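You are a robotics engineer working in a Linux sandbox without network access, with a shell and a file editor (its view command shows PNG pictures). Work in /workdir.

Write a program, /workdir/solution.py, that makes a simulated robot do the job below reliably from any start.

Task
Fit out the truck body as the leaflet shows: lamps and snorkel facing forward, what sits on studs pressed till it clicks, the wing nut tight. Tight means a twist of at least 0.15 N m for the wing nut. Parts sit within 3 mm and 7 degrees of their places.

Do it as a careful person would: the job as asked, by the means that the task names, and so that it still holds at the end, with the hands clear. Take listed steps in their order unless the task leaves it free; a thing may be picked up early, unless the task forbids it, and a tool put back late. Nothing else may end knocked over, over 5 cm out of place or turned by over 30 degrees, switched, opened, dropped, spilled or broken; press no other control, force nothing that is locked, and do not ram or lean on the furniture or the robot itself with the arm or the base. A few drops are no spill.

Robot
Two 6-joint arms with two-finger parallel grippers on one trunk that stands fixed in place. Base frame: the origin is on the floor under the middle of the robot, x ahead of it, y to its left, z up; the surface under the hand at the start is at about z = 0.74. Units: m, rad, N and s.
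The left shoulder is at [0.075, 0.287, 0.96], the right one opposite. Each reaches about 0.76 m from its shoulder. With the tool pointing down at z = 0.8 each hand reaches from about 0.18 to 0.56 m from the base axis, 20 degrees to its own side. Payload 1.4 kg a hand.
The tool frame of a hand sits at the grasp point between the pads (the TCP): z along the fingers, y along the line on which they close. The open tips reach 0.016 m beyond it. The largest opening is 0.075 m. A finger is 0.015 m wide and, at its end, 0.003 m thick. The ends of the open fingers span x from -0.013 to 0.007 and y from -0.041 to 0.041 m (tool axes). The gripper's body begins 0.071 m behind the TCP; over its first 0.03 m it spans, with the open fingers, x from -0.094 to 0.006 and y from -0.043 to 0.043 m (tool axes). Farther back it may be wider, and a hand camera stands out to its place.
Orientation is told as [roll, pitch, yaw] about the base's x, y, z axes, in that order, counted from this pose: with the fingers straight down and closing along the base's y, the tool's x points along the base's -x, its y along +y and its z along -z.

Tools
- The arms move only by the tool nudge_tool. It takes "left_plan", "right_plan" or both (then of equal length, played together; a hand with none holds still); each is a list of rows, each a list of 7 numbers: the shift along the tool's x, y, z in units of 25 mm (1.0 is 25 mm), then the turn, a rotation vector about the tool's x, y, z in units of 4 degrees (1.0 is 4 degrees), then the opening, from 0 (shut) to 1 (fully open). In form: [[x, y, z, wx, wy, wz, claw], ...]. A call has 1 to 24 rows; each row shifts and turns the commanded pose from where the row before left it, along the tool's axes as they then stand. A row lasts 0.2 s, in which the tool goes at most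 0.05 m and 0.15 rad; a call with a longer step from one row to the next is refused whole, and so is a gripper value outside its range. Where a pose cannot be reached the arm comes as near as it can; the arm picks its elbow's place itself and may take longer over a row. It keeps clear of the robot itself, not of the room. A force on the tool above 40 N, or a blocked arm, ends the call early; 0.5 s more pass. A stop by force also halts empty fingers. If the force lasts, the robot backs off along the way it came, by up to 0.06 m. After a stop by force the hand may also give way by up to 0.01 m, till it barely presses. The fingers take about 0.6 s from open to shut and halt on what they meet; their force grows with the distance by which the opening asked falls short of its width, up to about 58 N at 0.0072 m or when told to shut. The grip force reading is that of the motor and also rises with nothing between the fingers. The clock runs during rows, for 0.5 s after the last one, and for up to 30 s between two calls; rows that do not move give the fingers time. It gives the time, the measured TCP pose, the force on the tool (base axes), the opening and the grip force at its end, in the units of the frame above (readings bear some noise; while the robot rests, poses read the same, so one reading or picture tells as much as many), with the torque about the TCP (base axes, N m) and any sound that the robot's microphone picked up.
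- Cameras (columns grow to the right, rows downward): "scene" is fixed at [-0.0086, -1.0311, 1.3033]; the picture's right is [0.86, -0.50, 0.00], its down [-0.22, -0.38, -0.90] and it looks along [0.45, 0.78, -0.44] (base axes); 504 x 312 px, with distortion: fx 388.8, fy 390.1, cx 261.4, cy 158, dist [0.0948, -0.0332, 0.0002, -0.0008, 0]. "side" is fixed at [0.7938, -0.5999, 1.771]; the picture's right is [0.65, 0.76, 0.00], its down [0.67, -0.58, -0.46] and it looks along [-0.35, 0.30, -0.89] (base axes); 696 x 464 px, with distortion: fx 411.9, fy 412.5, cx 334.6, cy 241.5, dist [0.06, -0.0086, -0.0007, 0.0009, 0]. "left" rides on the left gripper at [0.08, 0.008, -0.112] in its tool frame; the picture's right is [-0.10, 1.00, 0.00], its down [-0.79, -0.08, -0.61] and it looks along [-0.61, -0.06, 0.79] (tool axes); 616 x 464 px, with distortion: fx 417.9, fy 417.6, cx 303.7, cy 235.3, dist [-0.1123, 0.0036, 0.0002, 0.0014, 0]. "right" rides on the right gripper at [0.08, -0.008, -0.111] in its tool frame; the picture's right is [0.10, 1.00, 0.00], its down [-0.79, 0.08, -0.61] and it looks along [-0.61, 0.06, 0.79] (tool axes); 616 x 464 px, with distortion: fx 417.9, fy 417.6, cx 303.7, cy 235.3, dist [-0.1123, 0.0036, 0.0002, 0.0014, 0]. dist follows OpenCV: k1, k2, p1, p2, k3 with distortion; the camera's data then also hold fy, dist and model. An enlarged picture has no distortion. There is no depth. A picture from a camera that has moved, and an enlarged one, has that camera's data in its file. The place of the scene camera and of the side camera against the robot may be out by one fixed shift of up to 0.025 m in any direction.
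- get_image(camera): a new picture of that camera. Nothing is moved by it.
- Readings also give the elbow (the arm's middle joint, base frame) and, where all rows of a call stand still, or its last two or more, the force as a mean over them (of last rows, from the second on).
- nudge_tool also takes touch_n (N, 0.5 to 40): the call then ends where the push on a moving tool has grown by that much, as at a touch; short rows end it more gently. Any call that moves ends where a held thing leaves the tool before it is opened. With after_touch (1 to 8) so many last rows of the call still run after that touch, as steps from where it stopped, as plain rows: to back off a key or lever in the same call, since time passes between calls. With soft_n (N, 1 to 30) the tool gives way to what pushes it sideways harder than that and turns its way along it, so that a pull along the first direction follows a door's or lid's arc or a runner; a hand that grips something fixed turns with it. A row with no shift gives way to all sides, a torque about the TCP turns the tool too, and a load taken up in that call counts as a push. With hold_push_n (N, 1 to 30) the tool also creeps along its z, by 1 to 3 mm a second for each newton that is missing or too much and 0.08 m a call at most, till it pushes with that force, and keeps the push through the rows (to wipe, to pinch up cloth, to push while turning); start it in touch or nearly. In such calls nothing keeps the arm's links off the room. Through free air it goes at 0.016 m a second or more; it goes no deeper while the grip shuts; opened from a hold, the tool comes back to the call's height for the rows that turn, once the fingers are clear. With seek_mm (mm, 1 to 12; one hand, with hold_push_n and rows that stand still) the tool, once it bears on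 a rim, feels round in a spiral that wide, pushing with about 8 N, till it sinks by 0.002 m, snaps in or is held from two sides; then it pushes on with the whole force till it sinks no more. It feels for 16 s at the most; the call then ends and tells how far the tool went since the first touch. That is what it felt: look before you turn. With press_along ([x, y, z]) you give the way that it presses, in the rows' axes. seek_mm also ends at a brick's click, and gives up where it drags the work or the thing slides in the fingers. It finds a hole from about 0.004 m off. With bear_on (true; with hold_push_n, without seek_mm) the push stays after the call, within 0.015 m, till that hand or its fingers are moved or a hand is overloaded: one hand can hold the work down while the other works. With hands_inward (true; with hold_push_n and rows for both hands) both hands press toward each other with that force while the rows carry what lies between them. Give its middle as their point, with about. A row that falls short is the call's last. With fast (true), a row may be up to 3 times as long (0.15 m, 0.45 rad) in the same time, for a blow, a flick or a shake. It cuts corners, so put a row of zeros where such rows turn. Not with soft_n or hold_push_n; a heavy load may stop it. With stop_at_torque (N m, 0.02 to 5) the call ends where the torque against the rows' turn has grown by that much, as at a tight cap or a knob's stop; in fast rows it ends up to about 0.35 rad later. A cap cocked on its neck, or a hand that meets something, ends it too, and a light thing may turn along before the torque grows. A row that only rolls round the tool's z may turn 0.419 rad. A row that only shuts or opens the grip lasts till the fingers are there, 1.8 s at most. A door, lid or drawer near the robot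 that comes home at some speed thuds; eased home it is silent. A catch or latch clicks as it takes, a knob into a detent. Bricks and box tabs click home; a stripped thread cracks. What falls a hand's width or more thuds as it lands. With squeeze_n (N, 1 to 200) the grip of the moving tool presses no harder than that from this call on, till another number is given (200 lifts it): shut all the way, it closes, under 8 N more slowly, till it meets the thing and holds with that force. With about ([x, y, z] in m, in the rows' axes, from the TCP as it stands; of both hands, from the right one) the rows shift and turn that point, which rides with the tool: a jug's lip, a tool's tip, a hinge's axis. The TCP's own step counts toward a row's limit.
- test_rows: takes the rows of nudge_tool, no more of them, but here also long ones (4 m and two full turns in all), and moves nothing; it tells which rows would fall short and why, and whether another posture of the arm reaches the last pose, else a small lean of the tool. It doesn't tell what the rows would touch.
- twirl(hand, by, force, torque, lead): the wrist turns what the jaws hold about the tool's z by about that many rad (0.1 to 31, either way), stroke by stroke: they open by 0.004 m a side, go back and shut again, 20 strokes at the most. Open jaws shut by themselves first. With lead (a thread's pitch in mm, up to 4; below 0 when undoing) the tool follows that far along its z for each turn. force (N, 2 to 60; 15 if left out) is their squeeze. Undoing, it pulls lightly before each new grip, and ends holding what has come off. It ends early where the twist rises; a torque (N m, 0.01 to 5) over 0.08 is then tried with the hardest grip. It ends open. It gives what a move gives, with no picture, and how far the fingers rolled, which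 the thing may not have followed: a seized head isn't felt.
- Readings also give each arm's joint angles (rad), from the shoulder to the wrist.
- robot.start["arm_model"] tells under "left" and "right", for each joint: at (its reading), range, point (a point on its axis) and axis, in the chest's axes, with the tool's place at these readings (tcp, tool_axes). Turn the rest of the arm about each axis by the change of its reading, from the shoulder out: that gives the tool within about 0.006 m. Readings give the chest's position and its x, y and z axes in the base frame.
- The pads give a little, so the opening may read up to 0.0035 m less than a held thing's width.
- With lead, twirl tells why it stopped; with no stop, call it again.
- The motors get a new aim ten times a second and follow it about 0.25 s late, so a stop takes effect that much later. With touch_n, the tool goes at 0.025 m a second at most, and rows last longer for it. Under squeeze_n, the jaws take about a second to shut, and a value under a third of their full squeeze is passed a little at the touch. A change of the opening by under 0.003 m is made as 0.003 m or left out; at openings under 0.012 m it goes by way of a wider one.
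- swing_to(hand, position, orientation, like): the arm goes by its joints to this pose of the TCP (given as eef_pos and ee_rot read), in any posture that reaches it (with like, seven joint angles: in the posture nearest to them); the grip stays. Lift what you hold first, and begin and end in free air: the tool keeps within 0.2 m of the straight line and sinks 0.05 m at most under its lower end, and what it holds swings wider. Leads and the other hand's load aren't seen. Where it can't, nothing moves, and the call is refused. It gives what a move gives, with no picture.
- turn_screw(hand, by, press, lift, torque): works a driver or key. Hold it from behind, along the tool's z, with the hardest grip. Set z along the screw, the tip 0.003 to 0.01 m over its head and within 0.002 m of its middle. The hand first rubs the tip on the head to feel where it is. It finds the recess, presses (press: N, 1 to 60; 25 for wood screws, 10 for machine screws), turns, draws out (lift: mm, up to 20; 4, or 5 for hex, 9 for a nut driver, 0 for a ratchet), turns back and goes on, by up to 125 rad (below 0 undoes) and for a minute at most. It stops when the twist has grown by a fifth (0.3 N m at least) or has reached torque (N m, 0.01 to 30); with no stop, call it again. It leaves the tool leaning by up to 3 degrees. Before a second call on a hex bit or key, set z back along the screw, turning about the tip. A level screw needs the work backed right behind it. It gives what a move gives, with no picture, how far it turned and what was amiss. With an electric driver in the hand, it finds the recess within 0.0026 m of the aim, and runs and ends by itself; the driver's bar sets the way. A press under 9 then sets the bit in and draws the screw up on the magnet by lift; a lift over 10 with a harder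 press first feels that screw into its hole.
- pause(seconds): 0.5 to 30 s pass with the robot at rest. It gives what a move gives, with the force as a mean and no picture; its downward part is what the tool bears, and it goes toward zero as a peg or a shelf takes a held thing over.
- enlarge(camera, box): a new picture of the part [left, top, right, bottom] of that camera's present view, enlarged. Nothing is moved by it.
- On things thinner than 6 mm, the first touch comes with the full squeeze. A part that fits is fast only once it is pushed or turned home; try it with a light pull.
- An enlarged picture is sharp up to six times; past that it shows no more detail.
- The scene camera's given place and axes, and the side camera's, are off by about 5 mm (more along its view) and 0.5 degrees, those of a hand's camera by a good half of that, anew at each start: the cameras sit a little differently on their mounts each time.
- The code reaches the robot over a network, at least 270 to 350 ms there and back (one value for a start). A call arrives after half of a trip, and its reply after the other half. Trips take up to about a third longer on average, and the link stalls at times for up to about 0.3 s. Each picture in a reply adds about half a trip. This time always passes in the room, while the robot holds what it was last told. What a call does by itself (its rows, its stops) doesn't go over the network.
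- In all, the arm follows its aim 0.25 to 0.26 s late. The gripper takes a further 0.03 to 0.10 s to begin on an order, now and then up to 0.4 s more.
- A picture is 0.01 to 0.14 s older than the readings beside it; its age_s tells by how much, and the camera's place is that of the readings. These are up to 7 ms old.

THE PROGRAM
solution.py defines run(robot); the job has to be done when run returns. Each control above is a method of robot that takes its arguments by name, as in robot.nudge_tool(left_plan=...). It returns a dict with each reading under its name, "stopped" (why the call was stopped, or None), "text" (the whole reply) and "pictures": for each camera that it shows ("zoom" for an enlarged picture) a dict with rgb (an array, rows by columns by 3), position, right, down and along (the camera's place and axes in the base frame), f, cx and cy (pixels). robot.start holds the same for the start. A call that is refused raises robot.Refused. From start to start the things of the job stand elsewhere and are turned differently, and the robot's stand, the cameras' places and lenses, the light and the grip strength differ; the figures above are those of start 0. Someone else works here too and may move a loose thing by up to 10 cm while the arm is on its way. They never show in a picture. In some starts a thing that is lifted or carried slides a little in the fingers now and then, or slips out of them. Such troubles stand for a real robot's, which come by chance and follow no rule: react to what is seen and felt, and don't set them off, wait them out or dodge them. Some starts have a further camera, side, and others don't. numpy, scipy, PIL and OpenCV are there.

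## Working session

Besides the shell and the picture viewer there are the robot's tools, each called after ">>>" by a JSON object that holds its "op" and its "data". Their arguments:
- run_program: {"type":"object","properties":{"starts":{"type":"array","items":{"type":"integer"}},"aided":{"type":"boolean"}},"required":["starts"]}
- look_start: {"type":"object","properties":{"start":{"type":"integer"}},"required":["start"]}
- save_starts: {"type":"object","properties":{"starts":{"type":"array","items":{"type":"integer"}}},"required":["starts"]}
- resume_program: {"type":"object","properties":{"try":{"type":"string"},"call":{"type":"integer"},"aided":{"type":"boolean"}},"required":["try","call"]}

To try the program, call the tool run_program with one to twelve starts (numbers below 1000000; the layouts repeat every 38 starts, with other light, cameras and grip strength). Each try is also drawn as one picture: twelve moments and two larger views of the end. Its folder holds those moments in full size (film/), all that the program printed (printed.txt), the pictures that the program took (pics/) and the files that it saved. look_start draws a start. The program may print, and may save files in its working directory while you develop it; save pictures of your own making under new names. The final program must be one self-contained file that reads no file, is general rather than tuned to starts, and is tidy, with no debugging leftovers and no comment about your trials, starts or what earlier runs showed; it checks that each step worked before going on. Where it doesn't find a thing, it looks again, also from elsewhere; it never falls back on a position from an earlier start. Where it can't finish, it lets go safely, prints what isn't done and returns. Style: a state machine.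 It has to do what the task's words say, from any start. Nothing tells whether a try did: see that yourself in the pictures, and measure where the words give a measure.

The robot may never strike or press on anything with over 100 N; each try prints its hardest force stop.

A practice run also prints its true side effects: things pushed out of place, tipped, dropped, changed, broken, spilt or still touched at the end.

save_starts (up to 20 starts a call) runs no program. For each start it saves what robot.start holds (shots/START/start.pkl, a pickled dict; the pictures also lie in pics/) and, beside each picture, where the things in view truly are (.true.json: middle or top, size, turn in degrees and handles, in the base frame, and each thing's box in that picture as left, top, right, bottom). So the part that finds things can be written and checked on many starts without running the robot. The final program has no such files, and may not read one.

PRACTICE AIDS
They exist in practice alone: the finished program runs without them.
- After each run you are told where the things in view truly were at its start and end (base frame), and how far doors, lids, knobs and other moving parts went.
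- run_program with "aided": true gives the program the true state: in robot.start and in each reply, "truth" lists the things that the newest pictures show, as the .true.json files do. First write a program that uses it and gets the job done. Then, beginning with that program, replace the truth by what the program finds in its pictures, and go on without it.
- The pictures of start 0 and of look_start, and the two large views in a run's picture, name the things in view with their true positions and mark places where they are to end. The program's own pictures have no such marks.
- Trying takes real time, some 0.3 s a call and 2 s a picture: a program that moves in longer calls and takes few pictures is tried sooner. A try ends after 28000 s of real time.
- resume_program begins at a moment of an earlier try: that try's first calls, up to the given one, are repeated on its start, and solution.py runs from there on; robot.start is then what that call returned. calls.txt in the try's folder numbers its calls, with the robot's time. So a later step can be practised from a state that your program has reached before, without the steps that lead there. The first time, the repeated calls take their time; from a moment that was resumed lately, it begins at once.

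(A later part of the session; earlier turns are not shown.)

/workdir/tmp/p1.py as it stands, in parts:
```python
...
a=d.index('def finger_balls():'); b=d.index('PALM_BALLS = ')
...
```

```bash
cd /workdir; rm -f tmp/a.png; python - <<'E'
import cv2,glob,numpy as np
ims=[]
for i in (0,6,10,23,27,19,8,24,25):
    f=sorted(glob.glob(f'shots/{i}/pics/*scene*.png'))[0]
    ims.append(cv2.imread(f))
h=min(i.shape[0] for i in ims);w=min(i.shape[1] for i in ims)
ims=[cv2.resize(i,(504,312)) for i in ims]
cv2.imwrite('tmp/a.png',np.vstack([np.hstack(ims[k:k+3]) for k in (0,3,6)]))
E
cat src/h_survey.py
```

```text
# ---------------------------------------------------------------- finding things

# paints by which things are noticed: the kinds that show each, how high it lies (mm), and its least and most area (mm2)
SIGNS = {
    'orange': (('board',), 19, 900, 4500), 'green': (('case',), 20, 600, 4500), 'blue': (('water can',), 25, 200, 2600),
    'teal': (('cooler',), 15, 100, 2600), 'yellow': (('lamp',), 14, 70, 420), 'brass': (('nut',), 7, 50, 520),
    'red': (('fuel can', 'winch', 'extinguisher'), 20, 50, 2600), 'white': (('tyre', 'cooler'), 33, 700, 2600),
    'black': (('rack', 'tyre', 'snorkel'), 12, 400, 30000), 'steel': (('bull bar',), 20, 1000, 16000),
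    'wood': (('pallet',), 8, 2500, 7000),
}
WORKSPACE = np.array([(0.14, -0.85), (0.86, 0.75)])
NEEDED = collections.Counter([name for name, _, _ in JOB] + ['truck', 'pallet'])
CELLS = np.mgrid[0.18:0.8:0.05, -0.75:0.6:0.05, TABLE_Z + 0.01:1:1].reshape(3, -1).T
PALLET_Z = TABLE_Z + 12 * MM


def coverage(view, scene, index):
    """How much the pixels that a shape of a scene would cover speak for it: their mean, and their area."""
    shape, place = scene[index]
    corners = view.pixels(carry(place, shape.corners))
    low, high = corners.min(0).clip(0, view.size - 1), corners.max(0).clip(0, view.size - 1)
    pixels = low + (high - low) * (np.indices((36, 36)).reshape(2, -1).T + 0.5) / 36
    _, which, _, paint, _ = cast(scene, view.rays(pixels))
    own = which == index
    if not own.any():
        return 0.0, 0.0
    tones = tone(view.colours(pixels[own]))
    odds = (likeness(tones, paint[own]) + 0.03) / np.maximum(likeness(tones, 0), 0.1)
    return np.log(odds).mean(), own.mean() * (high - low).prod() * (carry(place, shape.middle)[2] / view.focus[0]) ** 2


def glints(view):
    """Where sharp streaks without colour lie, as polished tubes make them, filled in."""
    streaks = cv2.GaussianBlur(sum(view.sharpness), (0, 0), 2) > 1.0
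    return cv2.dilate(streaks.astype(np.uint8), np.ones((7, 7), np.uint8)) > 0


class Surveyor:
    """Takes pictures and brings the world up to date with them."""

    def __init__(self, driver):
        self.driver, self.world, self.random = driver, driver.world, driver.random

    def read(self, view, things, strict=None):
        """Looks for known things in a view, the biggest first, and tells which are there. One of them may have to show well."""
        eye = inv(view.camera.pose @ view.offset)
        sizes = {}
        for thing in things:
            middle = carry(eye, thing.middle)
            size = thing.solid.radius / max(middle[2], 0.02)
            if middle[2] > -thing.solid.radius and view.holds(view.pixels(middle), -1.5 * size * view.focus[0]):
                sizes[thing] = size
        return {thing: self.world.see(view, thing, 0.58 if thing is strict else 0.45) for thing in sorted(sizes, key=sizes.get, reverse=True)}

    def look(self, camera, things, around=None, radius=0.0, strict=None):
        view = self.driver.picture(camera, around, radius)
        if view is None:
            return {}
        if camera.parent is not None and (around is None or radius > 0.06):
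            self.world.see_grid(view)
        seen = self.read(view, things, strict)
        snap(self.world, view, things)  # dev
        return seen

    def taken(self, view):
        """The pixels of a view that the hands, the robot's stand and known things other than the pallet account for."""
        eye = view.camera.pose @ view.offset
        scene = self.world.scene(eye)
        if view.taken[0] != len(scene):
            coarse = np.stack(np.meshgrid(np.arange(1.5, view.size[0], 4), np.arange(1.5, view.size[1], 4)), -1)
            _, which, _, paint, _ = cast(scene, view.rays(coarse.reshape(-1, 2)))
            hits = ((which >= 0) & (paint != PAINT_INDEX['wood'])).reshape(coarse.shape[:2]).astype(np.uint8)
            if view.camera.parent is not None:
                hits[view.rays(coarse)[..., 1] > 0.27] = 1
            view.taken = len(scene), cv2.dilate(cv2.resize(hits, tuple(view.size), interpolation=cv2.INTER_NEAREST), np.ones((9, 9), np.uint8))
        return view.taken[1]

    def spots(self, view, paint, height, least, most):
        """Places where a paint shows and nothing known accounts for it."""
        eye = view.camera.pose @ view.offset
        mask = glints(view) if paint == 'steel' else view.like(PAINT_INDEX[paint]) > np.maximum(0.25, view.like(0))
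        mask = mask.astype(np.uint8)
        if paint != 'steel':
            mask = cv2.morphologyEx(mask, cv2.MORPH_OPEN, np.ones((3, 3), np.uint8))
        mask &= 1 - self.taken(view)
        _, _, sizes, centres = cv2.connectedComponentsWithStats(cv2.morphologyEx(mask, cv2.MORPH_CLOSE, np.ones((5, 5), np.uint8)))
        level = inv(eye) @ shift(Z * (TABLE_Z + height * MM))
        points = on_plane(level, view.rays(centres[1:])) + Z * (TABLE_Z + height * MM)
        areas = sizes[1:, 4] * (norm(points - eye[:3, 3], axis=1) / view.focus[0] / MM) ** 2
        good = (areas > least) & (areas < most) & (points[:, :2] > WORKSPACE[0]).all(1) & (points[:, :2] < WORKSPACE[1]).all(1)
        return points[good][np.argsort(-areas[good])]

    def identify(self, view, names, spot, height=TABLE_Z):
        """The likeliest of some kinds near a spot: its name, its pose, and how good the likeness is; or None."""
        eye = view.camera.pose @ view.offset
        keep_case('identify', self.world, view, names=names, spot=spot, height=height)  # dev
        scene, trials, best = self.world.scene(eye) + [None], [], None
        blur = self.world.spread_between(None, view.camera)
        for name in names:
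            kind = KINDS[name]
            step = (15 if kind.solid.radius > 0.04 else 22.5) * DEG
            fallen = any(thing.name == name for thing in self.world.lost) and name != 'truck'
            for rest, yaw in [(rest, yaw) for rest in (kind.lies if fallen else kind.rests)
                              for yaw in np.arange(0, 2 * np.pi / (kind.folds if abs(rest[2, 2]) > 0.9 else 1) - 1e-6, step)]:
                middle = carry(resting(kind.solid, rest, spot, height), kind.solid.middle)
                along_ray = spot + (spot - eye[:3, 3]) * (middle[2] - spot[2]) / (spot[2] - eye[2, 3])
                place = resting(kind.solid, rot_z(yaw) @ rest, along_ray, height)
                scene[-1] = (kind.solid, inv(eye) @ place)
                spread = lying_spread(kind.solid, place, 3 + (0.3 if name == 'bull bar' else 0.17) * kind.solid.radius / MM, 8, kind.wobble)
                guess, score = search(view, scene, len(scene) - 1, spread, effort=0.4)
                trials.append((score, name, guess))
        trials.sort(key=lambda trial: -trial[0])
        for name in names:
            kind = KINDS[name]
            for _, _, guess in [trial for trial in trials if trial[1] == name][:6]:
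                scene[-1] = (kind.solid, guess)
                change = adjoint(inv(view.offset @ guess))
                spread = lying_spread(kind.solid, eye @ guess, 4, 6, kind.wobble) + change @ blur @ change.T
                guess = search(view, scene, len(scene) - 1, spread)[0]
                match = Match(view, scene, len(scene) - 1, spread, guess)
                scene[-1] = (kind.solid, match.place)
                likely, area = coverage(view, scene, len(scene) - 1)
                worth = likely * area + 0.01 * (match.quality - 0.35) * match.length
                if match.length > 1.5 * kind.solid.radius and (best is None or worth > best[0]):
                    best = worth, name, eye @ match.place, match.quality, likely
        if best is None:
            return None
        _, name, place, quality, likely = best
        solid = KINDS[name].solid
        points = carry(inv(eye) @ place, solid.balls[:, :3])
        shown = (view.holds(view.pixels(points)) & (cast(scene[:-1], unit(points))[0] > norm(points, axis=1))).mean()
        room = clearance(placed(place, solid.balls), [(thing.solid, thing.pose) for thing in self.world.things] + [STAND], 0)
        log('  identify', view.camera.name, names, spot, name, 'q', quality, 'l', likely, 'shown', shown, 'room', room / MM, carry(place, solid.middle))  # dev
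        _LOG['identify'] = name, place, quality, likely, shown, room  # dev
        if likely > 0 and (quality > 0.42 and shown > 0.3 if name == 'truck' else quality > 0.58 and shown > 0.7 and room > -0.003):
            return name, place

    def enter(self, view, name, place, height=TABLE_Z):
        """Adds a thing that a view shows to the world."""
        kind = KINDS[name]
        place = settled(kind, place, height)
        thing = self.world.admit(name, place, lying_spread(kind.solid, place, 2, 2, kind.wobble) if name != 'truck' else lying_spread(kind.solid, place, 30, 3, 0.03))
        self.world.see(view, thing, 0.3)
        return thing

    def find_truck(self, view):
        for spot in self.spots(view, 'tan', 85, 12000, 200000)[:2]:
            found = self.identify(view, ('truck',), spot)
            if found:
                return self.enter(view, *found)

    def find_leaflet(self, view):
        """The leaflet stands behind the truck; it is known by its dense print on white."""
        light = view.tones[..., 0]
        busy = cv2.blur(np.abs(light - cv2.blur(light, (3, 3))), (7, 7)) > 0.012
        paper = cv2.dilate(((light > PAINT_TONES[0, 0] + 0.1) & (np.abs(view.tones[..., 1:]).max(-1) < 0.05)).astype(np.uint8), np.ones((7, 7)))
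        printed = (busy * paper).astype(np.float32)
        across, up = np.mgrid[-1.2:1.21:0.1, -0.14:1.15:0.08].reshape(2, -1)
        points, inside = MM * np.c_[149 * up, 212 * across, 260 * up], (np.abs(across) < 1.01) & (up > 0) & (up < 1)
        eye, random = view.camera.pose @ view.offset, np.random.default_rng(0)
        open_to_view = 1 - self.taken(view).astype(np.float32)
        trials, scale = np.c_[self.world.named('truck')[0].middle[None, :2] + (0.22, 0), 0], np.array([0.08, 0.12, 0.12])
        for _ in range(7):
            trials = (trials[:, None] + scale * random.normal(size=(len(trials), 1500 // len(trials), 3))).reshape(-1, 3)
            places = poses(turns(2, trials[:, 2]), np.c_[trials[:, :2], np.full(len(trials), TABLE_Z)])
            pixels = view.pixels(placed(inv(eye) @ places, np.c_[points, 0 * up])[..., :3]).astype(np.float32)
            votes = cv2.remap((printed - 0.45) * open_to_view, pixels, None, cv2.INTER_NEAREST)
            scores = votes @ np.where(inside, 1, -0.6) / inside.sum() - 0.1 * trials[:, 2] ** 2
            trials, scale = trials[np.argsort(-scores)[:15]], 0.6 * scale
        log('  leaflet', trials[0], scores.max())  # dev
        if scores.max() > 0.15:
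            place = places[scores.argmax()]
            return Thing(self.world, 'leaflet', place, lying_spread(KINDS['leaflet'].solid, place, 8, 2, 0.03))

    def missing(self):
        return [name for name, count in NEEDED.items() if len(self.world.named(name)) < count]

    def discover(self, view):
        """Looks closely at each spot in a view that may be a missing thing."""
        if 'truck' in self.missing() and not self.find_truck(view):
            return
        fallen = [thing.name for thing in self.world.lost if thing.name in ('lamp', 'winch')]
        for paint, (names, *limits) in [*SIGNS.items(), ('black', (fallen, 10, 150, 1200))]:
            tried = []
            while set(names) & set(self.missing()) and len(tried) < 5:
                spots = [spot for spot in self.spots(view, paint, *limits) if all(norm(spot - old) > 0.012 for old in tried)]
                if not spots:
                    break
                tried.append(spots[0])
                wanted = [name for name in names if name in self.missing()]
                close = self.driver.picture(view.camera, spots[0], 0.015 + 1.3 * max(KINDS[name].solid.radius for name in wanted))
                on_pallet = paint == 'orange' and all(norm(pallet.middle - spots[0]) < 0.045 for pallet in self.world.named('pallet'))
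                height = PALLET_Z if on_pallet else TABLE_Z
                found = self.identify(close, names, spots[0], height)
                if found and found[0] in wanted:
                    self.enter(close, *found, height)
                snap(self.world, close)  # dev
        boards = self.world.named('board')
        if 'pallet' in self.missing() and len(boards) == 2:
            place = pose(boards[0].pose[:3, :3], np.r_[(boards[0].middle + boards[1].middle)[:2] / 2, TABLE_Z])
            self.world.see(view, Thing(self.world, 'pallet', place, lying_spread(KINDS['pallet'].solid, place, 4, 2, 0.03)))

    def sights(self, arm, postures, points):
        """For each posture, how well the hand's camera would show each of some points, 0 to 1."""
        camera = self.world.cameras[arm.hand]
        eyes = arm.tool(postures) @ camera.local
        local = (points - eyes[:, None, :3, 3]) @ eyes[:, :3, :3]
        pixels, distance = camera.pixels(local), norm(local, axis=-1)
        shown = (local[..., 2] > 0.05) & ((pixels > 45) & (pixels < camera.size - 45)).all(-1)
        hand = [(PALM, inv(camera.local))] + [(shape, inv(camera.local) @ shift(side * Y * (arm.width / 2 - 0.004))) for shape, side in zip(FINGERS, SIDES)]
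        shown[shown] = (cast(hand, unit(local[shown]))[1] < 0) & (cast(hand, unit(local[shown]) + 0.07 * Y)[1] < 0)
        rows, columns = np.nonzero(shown)
        rising = unit(eyes[rows, :3, 3] - points[columns])
        ray = points[columns, None] + rising[:, None] * np.arange(0.012, 0.25, 0.025)[:, None]
        big = [(thing.solid, thing.pose) for thing in self.world.things if thing.name in ('truck', 'leaflet')] + self.world.obstacles()[-1:]
        shown[rows, columns] = (clearance(np.concatenate([ray, 0 * ray[..., :1]], -1), big, 0, 0.005) > 0.004) & (rising[:, 2] > 0.5)
        return shown * np.clip(0.45 / distance, 0, 1)

    def vantage(self, arm, points, weights):
        """A posture high over the table from which the hand's camera shows the most of some points, and how well it does."""
        swivel, out, height, lean, roll = self.random.uniform((-1.3, 0.12, 0.96, -0.6, -2), (1.3, 0.55, 1.12, 0.5, 2), (400, 5)).T
        spots = SHOULDERS[arm.hand] * (1, 1, 0) + np.c_[out * np.cos(swivel), out * np.sin(swivel), height]
        postures, margins = arm.posture(poses(turns(2, swivel) @ turns(1, lean) @ DOWN @ turns(2, roll), spots))
        postures = postures[(margins > 0.08) & (np.abs(spots[:, 1]) < 0.7) & (spots[:, 1] * SHOULDERS[arm.hand][1] > -0.02)]
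        postures = postures[self.driver.room(arm, postures, hand_balls(OPEN), self.world.obstacles(arm), False) > 0.039]
        sights = self.sights(arm, postures, points)
        best = (sights @ weights / (3 + norm(postures - arm.q, axis=1))).argmax()
        return postures[best], sights[best]

    def scan(self, points, weights, most):
        """Takes the hands' cameras round to show some points till nothing is missing."""
        for _ in range(most):
            if not self.missing() or weights.max() < 0.1:
                return
            options = [(arm, *self.vantage(arm, points, weights)) for arm in self.world.arms.values() if arm.held is None]
            arm, posture, sight = max(options, key=lambda option: option[2] @ weights)
            log('scan', arm.hand, posture, sight @ weights, weights.sum(), self.missing())  # dev
            weights = weights * (1 - 0.85 * sight)
            try:
                self.driver.travel(arm, posture)
            except Trouble as trouble:
                log('  trouble', trouble)  # dev
                continue
            self.take_in(self.driver.picture(self.world.cameras[arm.hand]))
            if 'truck' in self.missing() or not self.world.named('leaflet'):
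                self.overview()

    def take_in(self, view):
        if view.camera.parent is not None:
            self.world.see_grid(view)
        self.read(view, self.world.things)
        self.discover(view)
        snap(self.world, view)  # dev

    def overview(self):
        """Looks for the truck and the leaflet with the fixed cameras."""
        for camera in self.world.cameras.values():
            if camera.parent is None:
                view = self.driver.picture(camera)
                if self.world.named('truck'):
                    self.world.see(view, self.world.named('truck')[0])
                if (self.world.named('truck') or self.find_truck(view)) and not self.world.named('leaflet'):
                    self.find_leaflet(view)
                snap(self.world, view)  # dev

    def search(self):
        """Looks for what is missing, first of all round the places where things were lost."""
        if 'truck' in self.missing():
            self.overview()
        places = np.reshape([thing.middle for thing in self.world.lost], (-1, 3))
        self.scan(CELLS, 0.15 + 3 * np.exp(-0.5 * (cdist(CELLS[:, :2], places[:, :2]) / 0.08) ** 2).sum(1), 12)

    def survey(self):
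        self.overview()
        for hand in HANDS:
            view = self.driver.picture(self.world.cameras[hand])
            self.world.see_fingers(view)
            self.take_in(view)
        self.scan(CELLS, np.exp(-0.5 * (((CELLS[:, :2] - (0.3, -0.1)) / (0.27, 0.5)) ** 2).sum(1)), 24)
```

View /workdir/tmp/a.png

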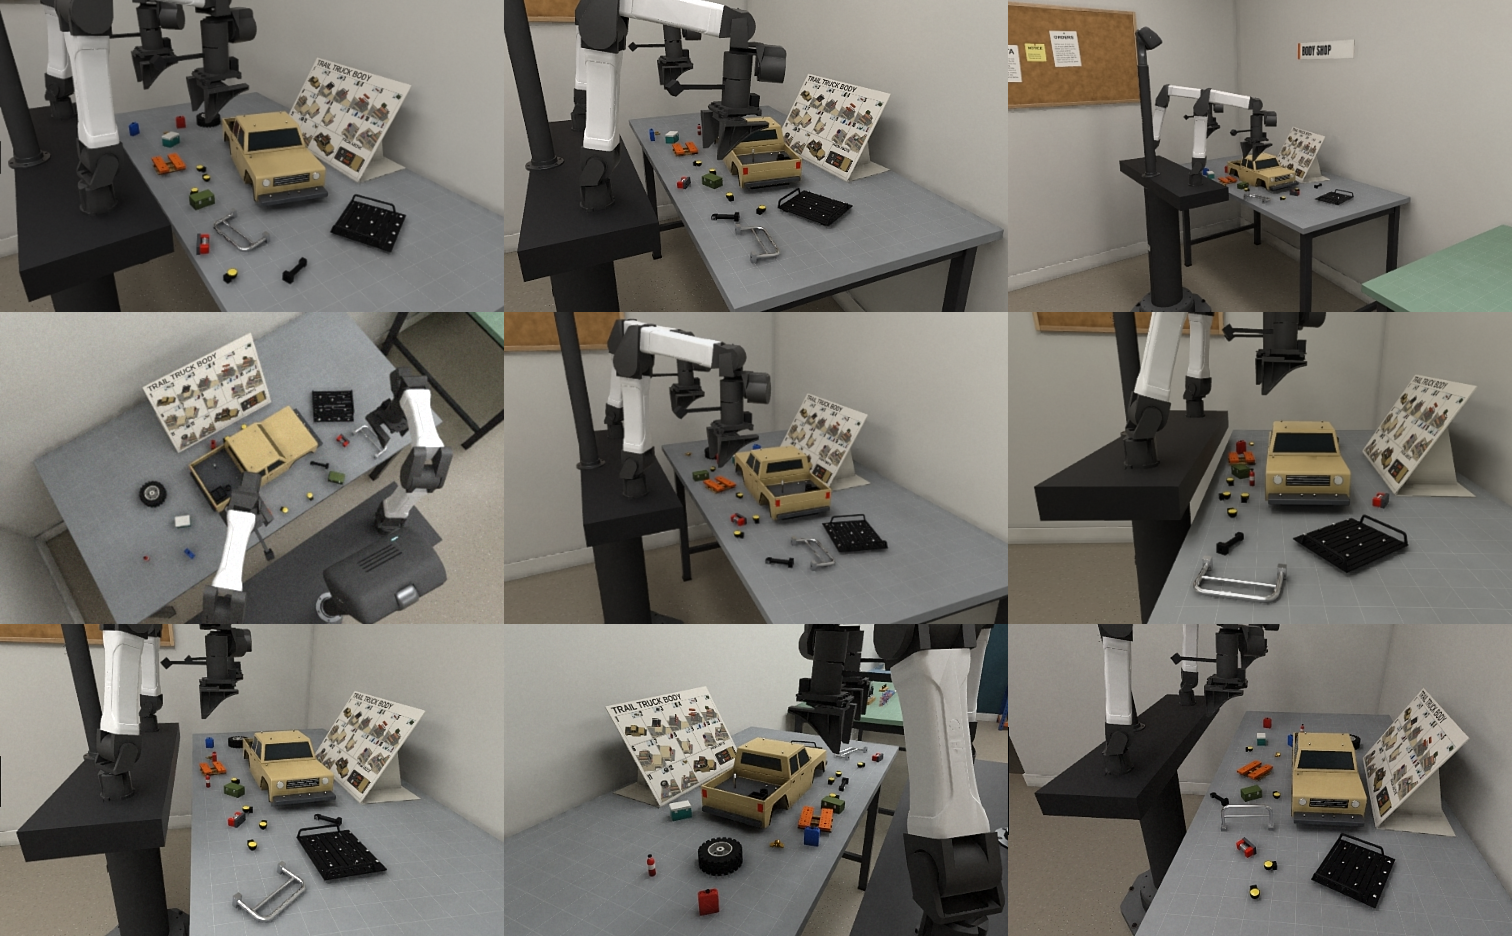

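```bash
cd /workdir; grep -n "class GridMatch" -A75 src/c_vision.py; grep -n "def see_grid" -A32 src/f_world.py; grep -n "under_hands" src/*.py
```

```text
324:class GridMatch:
325-    """The pose of the table's printed grid in a view."""
326-
327-    def __init__(self, view, expected, spread, hidden_by=()):
328-        self.place, self.quality, self.length = expected, 0.0, 0.0
329-        pixels, across = ridges(view)
330-        rays = view.rays(pixels)
331-        keep = (norm(carry(expected, on_plane(expected, rays)), axis=1) < 0.75) & (cast(hidden_by, rays)[1] < 0)
332-        pixels, across, rays = pixels[keep], across[keep], rays[keep]
333-        if len(pixels) < 60:
334-            return
335-        ways = unit(on_plane(expected, view.rays(pixels + across[:, ::-1] * (1, -1))) - on_plane(expected, rays))
336-        if spread[5, 5] > 0.1:
337-            self.place = expected = expected @ pose(rot_z(np.angle(((ways[:, 0] + 1j * ways[:, 1]) ** 4).sum()) / 4))
338-            ways = unit(on_plane(expected, view.rays(pixels + across[:, ::-1] * (1, -1))) - on_plane(expected, rays))
339-        axes = (np.abs(ways[:, 0]) > np.abs(ways[:, 1])).astype(int)
340-        straight = np.abs(ways).max(1) > 0.94
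341-        pixels, rays, axes = pixels[straight], rays[straight], axes[straight]
342-        if len(pixels) < 60:
343-            return
344-        self.place = self.lock(rays, axes, spread)
345-        stiffness, rows = inv(spread), np.arange(len(rays))
346-        for sigma in (4, 3, 2, 1.5, 1, 0.7, 0.7, 0.7):
347-            points = on_plane(self.place, rays)
348-            points[rows, axes] = np.round(points[rows, axes] / PITCH) * PITCH
349-            seen = carry(self.place, points)
350-            along = view.pixels(seen + 1e-4 * self.place[:3, :3].T[1 - axes]) - view.pixels(seen)
351-            normals = unit(along[:, ::-1] * (1, -1))
352-            misses = ((pixels - view.pixels(seen)) * normals).sum(1)
353-            slopes = pixel_slopes(view, self.place, points, normals)
354-            shares = np.exp(-0.5 * (misses / sigma) ** 2)
355-            trust = shares / (0.4 ** 2 * max(6, shares.sum() / 60))
356-            self.information, self.pull = slopes.T * trust @ slopes, slopes.T @ (trust * misses)
357-            back = step_of(inv(self.place) @ expected)
358-            step = np.linalg.solve(self.information + stiffness, self.pull + stiffness @ back)
359-            self.place, self.pull = self.place @ pose_of(step), self.pull - self.information @ step
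360-        self.quality, self.length, self.surprise = shares.mean(), shares.sum(), back @ stiffness @ back
361-
362-    def lock(self, rays, axes, spread):
363-        """Tries poses till the points fall in step with the lines; of the equal shifts it takes the likeliest."""
364-        some = np.arange(0, len(rays), max(1, len(rays) // 200))
365-        eye = shift(inv(self.place)[:3, 3] * (1, 1, 0))
366-        local = adjoint(inv(eye)) @ spread @ adjoint(inv(eye)).T
367-        scales = np.minimum(np.sqrt(np.diag(local)), (0, 0, 0.02, 0.05, 0.05, 0.05))
368-        random, best = np.random.default_rng(0), np.zeros(6)
369-        for count, share in ((500, 1.2), (150, 0.5), (100, 0.2)):
370-            steps = best + np.vstack([np.zeros(6), share * scales * random.normal(size=(count, 6))])
371-            places = self.place @ eye @ poses_of(steps) @ inv(eye)
372-            waves = np.exp(2j * np.pi / PITCH * on_plane(places, rays[some])[:, np.arange(len(some)), axes[some]])
373-            sums = np.stack([waves[:, axes[some] == axis].sum(1) for axis in (0, 1)], 1)
374-            k = np.abs(sums).sum(1).argmax()
375-            best = steps[k]
376-        options = [places[k] @ shift((*(np.angle(sums[k]) / (2 * np.pi) + cells) * PITCH, 0)) for cells in itertools.product((-1, 0, 1), repeat=2)]
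377-        steps = np.array([step_of(inv(self.place) @ option) for option in options])
378-        return options[(np.linalg.solve(spread, steps.T).T * steps).sum(1).argmin()]
309:    def see_grid(self, view):
310-        eye, floor = view.camera.pose @ view.offset, spread_of(0.2, 0.03)
311-        if self.grid is None:
312-            match = GridMatch(view, inv(eye) @ shift((0.45, 0, TABLE_Z)), spread_of((300, 300, 15), (4, 4, 30)), self.scene(eye))
313-            if match.quality < 0.5 or match.length < 100:
314-                return False
315-            found = eye @ match.place
316-            self.grid = Frame(self, None, pose(rot_z(vector_of(found[:3, :3])[2]), (*found[:2, 3], TABLE_Z)), spread_of((100, 100, 0), (0, 0, 20)))
317-        else:
318-            spread = self.spread_between(view.camera, self.grid) + spread_of(0.5, 0.1)
319-            match = GridMatch(view, inv(eye) @ self.grid.pose, spread, self.scene(eye))
320-            log('   grid', view.camera.name, match.quality, match.length, getattr(match, 'surprise', 0))  # dev
321-            if match.quality < 0.5 or match.length < 80 or match.surprise > 35:
322-                return False
323-            if max(spread[0, 0], spread[1, 1]) > (0.2 * PITCH) ** 2:  # one line may be taken for the next
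324-                floor = spread_of((500, 500, 0.2), 0.03)
325-        self.accept(view, self.grid, match, floor)
326-        return True
327-
328-    def see_fingers(self, view):
329-        """Sets a hand's camera right against the fingers that it shows."""
330-        arm = view.camera.parent
331-        for k, side in enumerate(SIDES):
332-            scene, offset = self.scene(view.camera.pose @ view.offset), shift(side * Y * arm.width / 2)
333-            index, change = len(self.things) + 3 * HANDS.index(arm.hand) + 1 + k, adjoint(inv(offset))
334-            spread = change @ self.spread_between(view.camera, arm) @ change.T + spread_of(0.3, 0.2)
335-            match = Match(view, scene, index, spread, search(view, scene, index, spread)[0])
336-            log('   finger', arm.hand, match.quality, match.length, match.surprise)  # dev
337-            if match.quality > 0.4 and match.surprise < 30:
338-                self.accept(view, arm, match, spread_of(0.4, 0.3), offset)
339-
340-    def see(self, view, thing, least=0.45):
341-        """Looks for a thing where it should be: True if it is there, False if not, None if it is out of sight."""
src/f_world.py:185:        self.grid, self.under_hands = None, [arm.read[:3, 3] for arm in self.arms.values()]
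src/i_plan.py:134:        feet = np.vstack(feet + sides + [carry(inv(axes), self.world.under_hands)])
```

```bash
cd /workdir; grep -h -B2 -A1 -E "HIT|SHY" tmp/dry9_1.txt tmp/dry11_1.txt tmp/dry3_1.txt tmp/dry29_1.txt | cut -c1-170 | head -60; cat src/j_hands.py
```

```text
 461.4   in hand [0.00 0.00 -0.00 -0.00 0.00 0.00] [7.31 11.79 7.61 4.65 2.87 3.98]
 461.4 PUT lamp [0.39 -0.14 0.74] lean 52.50
 480.1 HIT right lamp -3.31 40.00
 481.8   landed -0.00 [0.00 -0.00 -0.00 -0.00 -0.00 -0.00]
 483.3 HIT right lamp -3.36 1000.00
 487.0 PLAN lamp direct 0.82 best 0.82 further 0.00 take 0.04 final 0.37 1
--
 583.2   in hand [-0.00 0.00 -0.00 -0.00 -0.00 -0.00] [7.25 11.67 6.95 3.67 3.02 4.11]
 583.2 PUT lamp [0.20 -0.64 0.74] lean 52.50
 592.7 HIT right lamp 3.50 -3.85
 595.8 HIT right lamp 3.50 -3.40
 601.5 HIT right lamp -1.83 -4.19
 603.2   landed -0.00 [-0.00 -0.00 -0.00 -0.00 0.00 -0.00]
--
 608.4 TAKE lamp right (2.5, 0, 18.6) [0 1 0] lean 0.00 q [-1.08 0.73 1.71 0.68 1.54 -0.84]
 637.5   shut 20.00 of 20.00 0 [-0.00 0.00 -0.00 -0.00 -0.00 -0.00]
 637.5 HIT right lamp 4.21 -5.05
 640.8   in hand [0.00 -0.00 0.00 0.00 0.00 0.00] [11.08 11.82 7.16 3.76 2.99 4.75]
--
 955.3 PLAN lamp direct inf best 7.02 further 4.54 take 1.34 final 0.10 211
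 955.3 TAKE lamp right (2.5, 0, 18.6) [0 0.97 -0.26] lean 37.50 q [-0.10 0.23 2.83 -0.34 2.05 0.71]
 956.8 SHY -7.67
 972.1 SHY -6.74
 992.2   shut 20.00 of 20.00 0 [0.00 0.00 0.01 -0.00 0.00 -0.00]
--
   0.0 PLAN lamp direct inf best 4.98 further 2.05 take 0.13 final 0.29 211
   0.0 TAKE lamp right (2.5, 0, 18.6) [0 0.97 -0.26] lean 37.50 q [0.60 0.55 2.62 -0.21 2.21 -1.79]
   1.5 SHY -4.02
  28.7   shut 20.00 of 20.00 0 [-0.00 -0.00 0.00 -0.00 -0.00 0.00]


# ---------------------------------------------------------------- taking, leaving and fitting things

TOUCH = 3.0   # N, with which a thing is set down or slid about
PRESS = 24.0  # N, with which it is pressed home
TOW = 7.5     # N, with which the truck slides
TIGHT = 0.45  # N m, at which the wrist finds the nut tight, whatever its own friction takes
STROKES = 22  # more half turns than its thread is long
LONGEST_TOW = np.array([0.025, 0.025, 0, 0, 0, 0.12])  # how much further the hand may aim when the truck lags


class Handler:
    def __init__(self, surveyor):
        self.surveyor, self.driver, self.world, self.random = surveyor, surveyor.driver, surveyor.world, surveyor.random

    def go(self, arm, *tools):
        """Travels to the first of some tool poses that is within reach."""
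        postures, margins = arm.posture(np.array(tools))
        good = np.flatnonzero((margins > 0.03) | (margins == margins.max()) & (margins > 0))
        if not len(good):
            raise Trouble(f'the {arm.hand} arm cannot reach there')
        self.driver.travel(arm, postures[good[0]])

    def watch(self, arm, things, *zoom):
        return self.surveyor.look(self.world.cameras[arm.hand], things, *zoom)

    def sees(self, arm, thing, leeway):
        """Whether the hand's camera shows a thing where it should be, or within some leeway (mm, degrees). None if it is hidden."""
        things = [thing] + ([thing.parent] if isinstance(thing.parent, Thing) else [])
        seen = self.watch(arm, things, thing.middle, max(1.5 * thing.solid.radius, 0.03), thing).get(thing)
        if seen is False:
            self.world.doubt(thing, spread_about(thing.pose, thing.middle, *leeway))
            seen = self.watch(arm, things, thing.middle, 1.5 * thing.solid.radius + 0.02).get(thing)
        return seen

    def confirm(self, arm, thing, leeway=((3, 3, 0.5), (1, 1, 8))):
        if self.sees(arm, thing, leeway) is False:
            raise Astray(thing)

    def opening_for(self, thing, grasp):
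        """As wide as the neighbours allow."""
        widers = np.array([6, 9, 13, 18, 24]) * MM
        rooms = clearance(sweeps(thing.pose @ grasp.tool, grasp.width + widers), self.world.obstacles(), TABLE_Z - MM, 0.01)
        return np.clip(grasp.width + widers[(rooms + 0.05 * widers).argmax()], 0.013, OPEN)

    def take(self, arm, thing, grasp):
        """Shuts the fingers on a thing."""
        def goal(back):
            return thing.pose @ grasp.tool @ shift(-back * Z)
        log('TAKE', thing.name, arm.hand, grasp.pinch.point, grasp.pinch.axis, 'lean', lean(goal(0)) / DEG, 'q', arm.posture(goal(0))[0])  # dev
        self.driver.grip(arm, self.opening_for(thing, grasp))
        self.go(arm, goal(BACK_OFF))
        self.watch(arm, self.world.things)
        self.confirm(arm, thing)
        for back, within, pace in ((0.017, 1.5 * MM, 0.008), (0, 0.8 * MM, 0.005)):
            self.driver.glide(arm, goal(back), pace=pace)
            self.confirm(arm, thing)
            self.driver.settle(arm, goal(back), yardstick(arm.pose, [carry(arm.pose, 0.012 * Z)], tilt=0.02), within * (1 + (thing.name == 'truck')), 5)
        self.driver.grip(arm, 0)
        log('  shut', arm.width / MM, 'of', grasp.width / MM, self.driver.reply[arm.hand + '_finger_force'], step_of(inv(goal(0)) @ arm.pose) * UNITS)  # dev
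        if not (arm.width > 1.5 * MM if grasp.rough else -min(4.5 * MM, 0.7 * grasp.width) < arm.width - grasp.width < 3 * MM):
            self.world.doubt(thing, lying_spread(thing.solid, thing.pose, 5, 10))
            raise Trouble(f'the fingers missed the {thing.name}')
        arm.hold = arm.width

    def lift(self, arm, thing, grasp, height):
        """Lifts what the fingers have shut on, and sees how it lies in them."""
        self.world.hand_over(thing, arm)
        arm.held = thing
        if grasp.rough:
            return self.driver.glide(arm, shift(height * Z) @ arm.pose, free=False)
        about = adjoint(inv(thing.local) @ shift(carry(thing.local, np.multiply(grasp.pinch.point, MM))))
        self.world.doubt(thing, about @ spread_of((0.5, 3, 0.5), (3, 2, 3)) @ about.T)
        self.world.fuse(arm, thing, inv(grasp.tool), inv(about @ spread_of((100, 0.4, 100), (4, 90, 4)) @ about.T))
        self.driver.glide(arm, shift(height * Z) @ arm.pose, free=False)
        self.check_hold(arm)
        log('  in hand', step_of(thing.local @ grasp.tool) * UNITS, np.sqrt(np.diag(self.world.spread_between(arm, thing))) * UNITS)  # dev

    def check_hold(self, arm):
        if arm.emptied or self.sees(arm, arm.held, (3, 8)) is False:
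            raise Trouble(f'the {arm.held.name} is not in the fingers as it should be')

    def release(self, arm, parent):
        thing, arm.held = arm.held, None
        self.world.hand_over(thing, parent)
        self.world.doubt(thing, spread_of(1.2, 1.5))
        self.back_off(arm)

    def back_off(self, arm):
        self.driver.grip(arm, max(arm.width + 8 * MM, 0.013))
        self.driver.glide(arm, arm.pose @ shift(-BACK_OFF * Z), free=False)

    def tow(self, arm, truck, goal):
        """Slides the truck to a pose by the wall that the fingers have shut on."""
        hold, lead = inv(truck.pose) @ arm.pose, np.zeros(6)
        way = unit(goal[:3, 3] - truck.pose[:3, 3])
        for place in list(slide(truck.pose, goal, 0.015)) + [goal] * 2:
            q, before = arm.posture(displaced(place, lead) @ hold)[0], arm.pose
            aim = q + arm.leads(q, np.sign(q - arm.q)) + self.driver.offsets(arm, TOW * way, truck.pose[:3, 3])
            self.driver.bear(arm, np.linspace(arm.aim, aim, 6)[1:])
            turn = heading_of(arm.pose @ inv(before))
            truck.local = shift((arm.pose - before)[:3, 3] * (1, 1, 0) + before[:3, 3]) @ pose(rot_z(turn)) @ shift(-before[:3, 3]) @ truck.local
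            self.world.doubt(truck, spread_about(truck.pose, arm.pose[:3, 3], (2, 2, 0.2), (0.2, 0.2, 1.5)))
            if arm.emptied:
                raise Trouble('the truck has slipped out of the fingers')
            self.watch(arm, [truck])
            miss = np.r_[(place - truck.pose)[:2, 3], 0, 0, 0, heading_of(place @ inv(truck.pose))]
            lead = (lead + 0.5 * miss).clip(-LONGEST_TOW, LONGEST_TOW)
            log('  tow', miss * UNITS, lead * UNITS, arm.force, truly(truck))  # dev
        self.ease(arm)
        self.back_off(arm)
        self.world.lay(truck)
        self.confirm(arm, truck)

    def bearings(self, arm, point):
        """How a point on the hand moves for a turn of the shoulder that lowers it, of the trunk, and of the wrist as it slides on."""
        points, axes, _ = chain(arm.hand, arm.q)
        ways = np.cross(axes, point - points)
        wrist = np.sign(ways[3, 2])
        return ways[1], ways[0], wrist * (ways[3] - ways[1] * ways[3, 2] / ways[1, 2]), wrist

    def land(self, arm, point, drop, force=TOUCH):
        """Lowers a point on the hand by the shoulder till it bears on something."""
        shoulder = np.eye(6)[1]
        start = arm.q + arm.leads(arm.q, shoulder)
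        touch = start - shoulder * max(drop, 0) / self.bearings(arm, point)[0][2]
        push = self.driver.offsets(arm, -force * Z, point)
        self.driver.bear(arm, [start, touch] + [touch + share * push for share in (0.25, 0.5, 0.75, 1, 1)])

    def ease(self, arm):
        """Takes all force off what the hand touches."""
        self.driver.play(arm, np.linspace(arm.aim, arm.q + arm.leads(arm.q, 0), 3)[1:])

    def put_down(self, arm, place, rough):
        thing = arm.held

        def goal(height):
            return shift(height * Z) @ place @ inv(thing.local)
        log('PUT', thing.name, place[:3, 3], 'lean', lean(goal(0)) / DEG)  # dev
        self.go(arm, goal(0.04), goal(0.02))
        self.watch(arm, [one for one in self.world.things if one is not thing])
        if not rough:
            self.sees(arm, thing, (4, 12))
        if arm.emptied:
            raise Trouble(f'the {thing.name} has slipped out of the fingers')
        self.driver.glide(arm, goal(0.005), pace=0.007)
        self.driver.settle(arm, goal(0.005), yardstick(arm.pose, [thing.middle], 0.3 * np.eye(3), 0.05), 1.2 * MM, 3)
        low, floor = (carry(at, thing.solid.corners)[:, 2].min() for at in (thing.pose, place))
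        self.land(arm, carry(arm.pose, 0.01 * Z), low - floor, 2)
        log('  landed', (carry(thing.pose, thing.solid.corners)[:, 2].min() - TABLE_Z) / MM, step_of(inv(place) @ thing.pose) * UNITS)  # dev
        self.ease(arm)
        self.release(arm, None)
        self.world.lay(thing, floor)
        self.confirm(arm, thing, ((6, 6, 0.3), (1, 1, 20)))

    def retreat(self, arm):
        """Gets a hand out into free air. What has slipped from it is lost."""
        if arm.held is not None and arm.emptied:
            self.world.lose(arm.held)
            arm.held = None
        if self.driver.room(arm, arm.q[None], self.driver.bulk(arm), self.world.obstacles(arm), False)[0] < 0.01:
            self.ease(arm)
            if arm.held is None and arm.opening == 0:
                self.driver.grip(arm, max(arm.width + 8 * MM, 0.013))
            ways = [shift(0.025 * Z) @ arm.pose, arm.pose @ shift(-0.03 * Z)]
            self.driver.glide(arm, ways[arm.held is None], free=False)

    # -------- on the truck

    def study(self, arm):
        """Looks closely at the held thing and at what is on the truck."""
        thing, truck = arm.held, self.world.named('truck')[0]
        things = [one for one in self.world.things if one is thing or one.rides_on(truck)]
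        middle = carry(thing.pose, thing.solid.middle * (1, 1, 0.3))
        if self.watch(arm, things, middle, max(1.4 * thing.solid.radius, 0.05)).get(thing) is False:
            self.check_hold(arm)

    def approach(self, arm, base, seat):
        thing = arm.held
        tool = base.pose @ shift(thing.kind.entry * MM * Z) @ seat @ inv(thing.local)
        self.go(arm, *[shift(height * Z) @ tool for height in (0.04, 0.03, 0.02, 0.012)])
        self.world.doubt(thing, spread_of(0.3, 0.5))
        seen = self.watch(arm, self.world.things)
        if seen.get(self.world.named('truck')[0]) is False:
            raise Astray(self.world.named('truck')[0])
        self.check_hold(arm)

    def hover(self, arm, base, seat, short, above=3.5 * MM):
        """Brings the held thing to where the shoulder alone will lower it onto its studs, or some way short of them."""
        thing = arm.held
        for attempt in range(4):
            down, _, onward, _ = self.bearings(arm, thing.foot)
            way = down / down[2]
            goal = shift(above * way - short * unit(onward)) @ base.pose @ shift(thing.kind.entry * MM * Z) @ seat @ inv(thing.local)
            rows = yardstick(arm.pose, thing.kind.feet(thing.pose), np.eye(3) - np.outer(way, Z) + 0.2 * np.outer(Z, Z), 0.025)
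            miss = norm(rows @ step_of(inv(arm.pose) @ goal))
            log('  hover', miss / MM, step_of(inv(base.pose @ seat) @ thing.pose) * UNITS, np.sqrt(np.diag(self.world.spread_between(base, thing))) * UNITS)  # dev
            if attempt and miss < (0.6 + 0.3 * attempt) * MM:
                return
            if gap(arm.pose, goal)[0] > 6 * MM and attempt < 2:
                self.driver.glide(arm, goal, pace=0.007)
            else:
                self.driver.settle(arm, goal, rows, 0.6 * MM, 5)
            self.study(arm)

    def feel(self, arm, centre, reach):
        """Sweeps the held thing from side to side on top of its studs, creeping on. True once it has dropped onto them or is held by them."""
        point = first = arm.held.foot
        drag, urge, swing, caught = 0.35 * TOUCH, 0.014, reach + 1.5 * MM, 0
        for side in SIDES * 6:
            _, sideways, onward, wrist = self.bearings(arm, point)
            across, q = side * unit(sideways), arm.q.copy()
            q[0] += side * ((centre - point) @ across + swing) / norm(sideways)
            q[3] += wrist * urge
            lead = self.driver.offsets(arm, drag * across, point).clip((-1, -1, -1, -1, -0.015, -0.01), (1, 1, 1, 1, 0.015, 0.01))
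            aim = q + arm.leads(q, np.array([side, 1, 0, 0, 0, 0])) + lead + self.driver.offsets(arm, -TOUCH * Z, point)
            self.driver.bear(arm, [arm.aim + share * (aim - arm.aim) for share in (0.6, 0.75, 0.9, 1)])
            before, point = point, arm.held.foot
            log('   feel', (point - centre) @ unit(sideways) / MM, (point - centre) @ unit(onward) / MM, 'drag', drag, 'urge', urge / MM, 'sunk', (first - point)[2] / MM)  # dev
            caught = (caught + 1) * (drag > 0.65 * TOUCH and (point - before) @ across < 5 * MM)
            if first[2] - point[2] > 2.8 * MM or caught == 3:
                return True
            if (point - centre) @ unit(onward) > reach or abs((point - centre) @ across) > swing + 4 * MM:
                break
            drag = np.clip(drag + 0.1 * (swing - (point - centre) @ across) / MM, 0, 0.8 * TOUCH)
            urge = np.clip(urge + 0.8 * (0.8 * MM - (point - before) @ unit(onward)) / norm(onward), -0.02, 0.06)
        return False

    def press(self, arm, point):
        """Pushes straight down on a point, harder and harder till there is a click, and eases off again."""
        rest, each = arm.q + arm.leads(arm.q, np.eye(6)[1]), self.driver.offsets(arm, -Z, point)
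        forces = np.linspace(0, 1.35 * PRESS, 60)
        leads = norm(forward(arm.hand, rest + forces[:, None] * each)[:, :3, 3] - arm.read[:3, 3], axis=1)
        most, clicks = np.interp(LONGEST_LEAD, leads, forces), self.driver.clicks
        for forces in ((0.25, 0.5, 0.7, 0.85, 1, 1), (1.1, 1.2, 1.35, 1.35)):
            going = self.driver.play(arm, [rest + min(share * PRESS, most) * each for share in forces])
            log('  press', min(forces[-1] * PRESS, most), 'F', arm.force, 'clicks', self.driver.clicks - clicks)  # dev
            if self.driver.clicks > clicks or not going or most <= PRESS:
                break
        self.driver.play(arm, np.linspace(arm.aim, rest, 5)[1:])
        self.ease(arm)
        return self.driver.clicks > clicks

    def sink(self, arm, base, seat):
        """Lowers a thing that has found its holder or post to the bottom."""
        thing = arm.held
        for _ in range(4):
            height = (inv(base.pose @ seat) @ thing.pose)[2, 3]
            log('  sink', height / MM)  # dev
            if height < 2 * MM:
                return True
            if height > 6 * MM:
                self.driver.glide(arm, shift(-(height - 3 * MM) * Z) @ arm.pose, pace=0.006, free=False)
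            self.land(arm, thing.foot, min(height, 4 * MM))
        return False

    def enter(self, arm, base, seat, attempt):
        """Sets the held thing on its studs, or in its holder, once. False if it stayed on top or went beside them."""
        thing, entry = arm.held, arm.held.kind.entry * MM

        def height():
            return (thing.foot - thing.kind.feet(base.pose @ seat).mean(0))[2]
        self.hover(arm, base, seat, (0, 1, 2, 0, 3, -1)[attempt % 6] * MM)
        self.land(arm, thing.foot, height() - entry)
        log('  landed', step_of(inv(base.pose @ seat) @ thing.pose) * UNITS, 'F', arm.force)  # dev
        centre = thing.kind.feet(base.pose @ seat).mean(0)
        sunk = height() < entry - 3.2 * MM or self.feel(arm, centre, (2.5 + 0.3 * attempt) * MM) or height() < entry - 2.4 * MM
        return sunk and norm((thing.foot - centre)[:2]) < 5 * MM

    def seated(self, arm, base, seat):
        """Whether the camera shows the held thing some way down on its studs."""
        self.world.doubt(arm.held, spread_of(1, 2))
        self.study(arm)
        beside, above, tilt = arm.held.misfit(base.pose @ seat)
        log('  seated?', beside / MM, above / MM, tilt / DEG)  # dev
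        return beside < 4 * MM and above < (arm.held.kind.entry - 2.2) * MM and tilt < 8 * DEG

    def withdraw(self, arm, base, seat):
        rise = (arm.held.kind.entry + 7) * MM - (inv(base.pose @ seat) @ arm.held.pose)[2, 3]
        self.ease(arm)
        self.driver.glide(arm, shift(max(rise, 5 * MM) * Z) @ arm.pose, free=False)
        self.world.doubt(arm.held, spread_of(0.3, 0.7))
        self.study(arm)

    def poke(self, arm, thing, tool):
        """Presses a thing that sits on its studs home with the shut fingertips."""
        def goal(height):
            return shift(height * Z) @ thing.pose @ tool
        log('POKE', thing.name, arm.hand, 'lean', lean(goal(0)) / DEG)  # dev
        self.driver.grip(arm, 0)
        self.go(arm, goal(0.03), goal(0.02))
        self.watch(arm, self.world.things)
        self.driver.glide(arm, goal(0.005), pace=0.006)
        self.sees(arm, thing, (1, 2))
        tip = carry(arm.pose, 0.016 * Z)
        self.driver.settle(arm, goal(0.004), yardstick(arm.pose, [tip], np.diag((1, 1, 0.2))), 1.0 * MM, 5)
        self.land(arm, carry(arm.pose, 0.016 * Z), (arm.pose - goal(0))[2, 3] + 1.5 * MM)
        self.press(arm, carry(arm.pose, 0.016 * Z))
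        self.world.doubt(thing, spread_of(1, 1))
        self.driver.glide(arm, shift(0.025 * Z) @ arm.pose, free=False)

    def stroke(self, arm, tool, post, angle, push):
        """Turns the nut by an angle, in two halves. False if it resists."""
        for done in (0, angle / 2):
            if arm.moment[2] > 0.8 * TIGHT or not self.driver.wind(arm, wound(tool, post, done), post, angle / 2, push, stop_at_torque=0.85 * TIGHT):
                return False
        return arm.moment[2] < 0.8 * TIGHT

    def tighten(self, arm, post):
        """Twists the nut on bit by bit. True once the wrist feels it stand firm."""
        for _ in range(5):
            self.driver.wind(arm, arm.pose, post, 3 * DEG)
            log('   tighten', 'M', arm.moment, 'F', arm.force, 'w', arm.width / MM)  # dev
            if arm.moment[2] > TIGHT:
                return arm.width > 3 * MM
        return False

    def spot(self, arm, nut, height):
        """Sees how the nut is turned after a stroke: mostly it is in line with the fingers."""
        truck, seat = nut.parent, seats_of(JOB[-1])[0]
        for turn in heading_of(inv(truck.pose) @ arm.pose) + np.radians((105, 135, 165, 195, 225, 255)):
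            self.world.put(nut, truck, pose(rot_z(turn), np.r_[seat[:2, 3], height]), spread_of((0.4, 0.4, 0.8), (1, 1, 12)))
            if self.sees(arm, nut, (1, 15)) is not False:
                return
        raise Astray(nut)

    def screw(self, arm, nut, start, angle):
        """Strokes the nut on by its hub, each time from the same pose on the truck. The shutting fingers line its wings up."""
        truck, seat = nut.parent, seats_of(JOB[-1])[0]

        def tool():
            return shift(max(nut.misfit(truck.pose @ seat)[1] - 3 * MM, 0) * Z) @ truck.pose @ start
        self.driver.grip(arm, (WINGS.width + 7) * MM)
        self.go(arm, *[shift(height * Z) @ tool() for height in (0.045, 0.03, 0.022)])
        self.watch(arm, self.world.things)
        self.driver.glide(arm, shift(0.018 * Z) @ tool(), pace=0.008)
        self.confirm(arm, nut)
        self.driver.glide(arm, tool(), pace=0.005)
        for count in range(STROKES):
            self.sees(arm, nut, (2, 15))
            self.driver.settle(arm, tool(), yardstick(arm.pose, [carry(arm.pose, 0.012 * Z)], np.diag((1, 1, 0.9)), 0.008), 1.3 * MM, 3)
            post = carry(truck.pose, seat[:3, 3])
            self.driver.grip(arm, 0)
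            width = arm.width  # dev
            free = self.stroke(arm, tool(), post, angle, TOUCH / (1 + count))
            log('  stroke', count, free, 'M', arm.moment, 'F', arm.force, 'w', width / MM, arm.width / MM, 'turned', (heading_of(start) - heading_of(inv(truck.pose) @ arm.pose)) / DEG % 360)  # dev
            tight = not free and self.tighten(arm, post)
            self.ease(arm)
            self.driver.grip(arm, (WINGS.width + 7) * MM)
            self.spot(arm, nut, max(nut.local[2, 3] - 0.5 * MM, seat[2, 3]))
            log('    nut', np.array(nut.misfit(truck.pose @ seat)) / (MM, MM, DEG), (heading_of(nut.local) - heading_of(inv(truck.pose) @ arm.pose)) / DEG % 180 - 90)  # dev
            arm.adrift = True
            self.driver.anchor(arm)
            if tight and nut.misfit(truck.pose @ seat)[1] < 3 * MM:
                keep(_LOG['job'], 'tight')  # dev
                return self.driver.glide(arm, shift(0.03 * Z) @ arm.pose, free=False)
            back = (heading_of(start) - heading_of(inv(truck.pose) @ arm.pose) + 1) % (2 * np.pi) - 1
            self.driver.wind(arm, wound(tool(), post, back), post, -back)
        raise Trouble('the nut did not get tight')
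```

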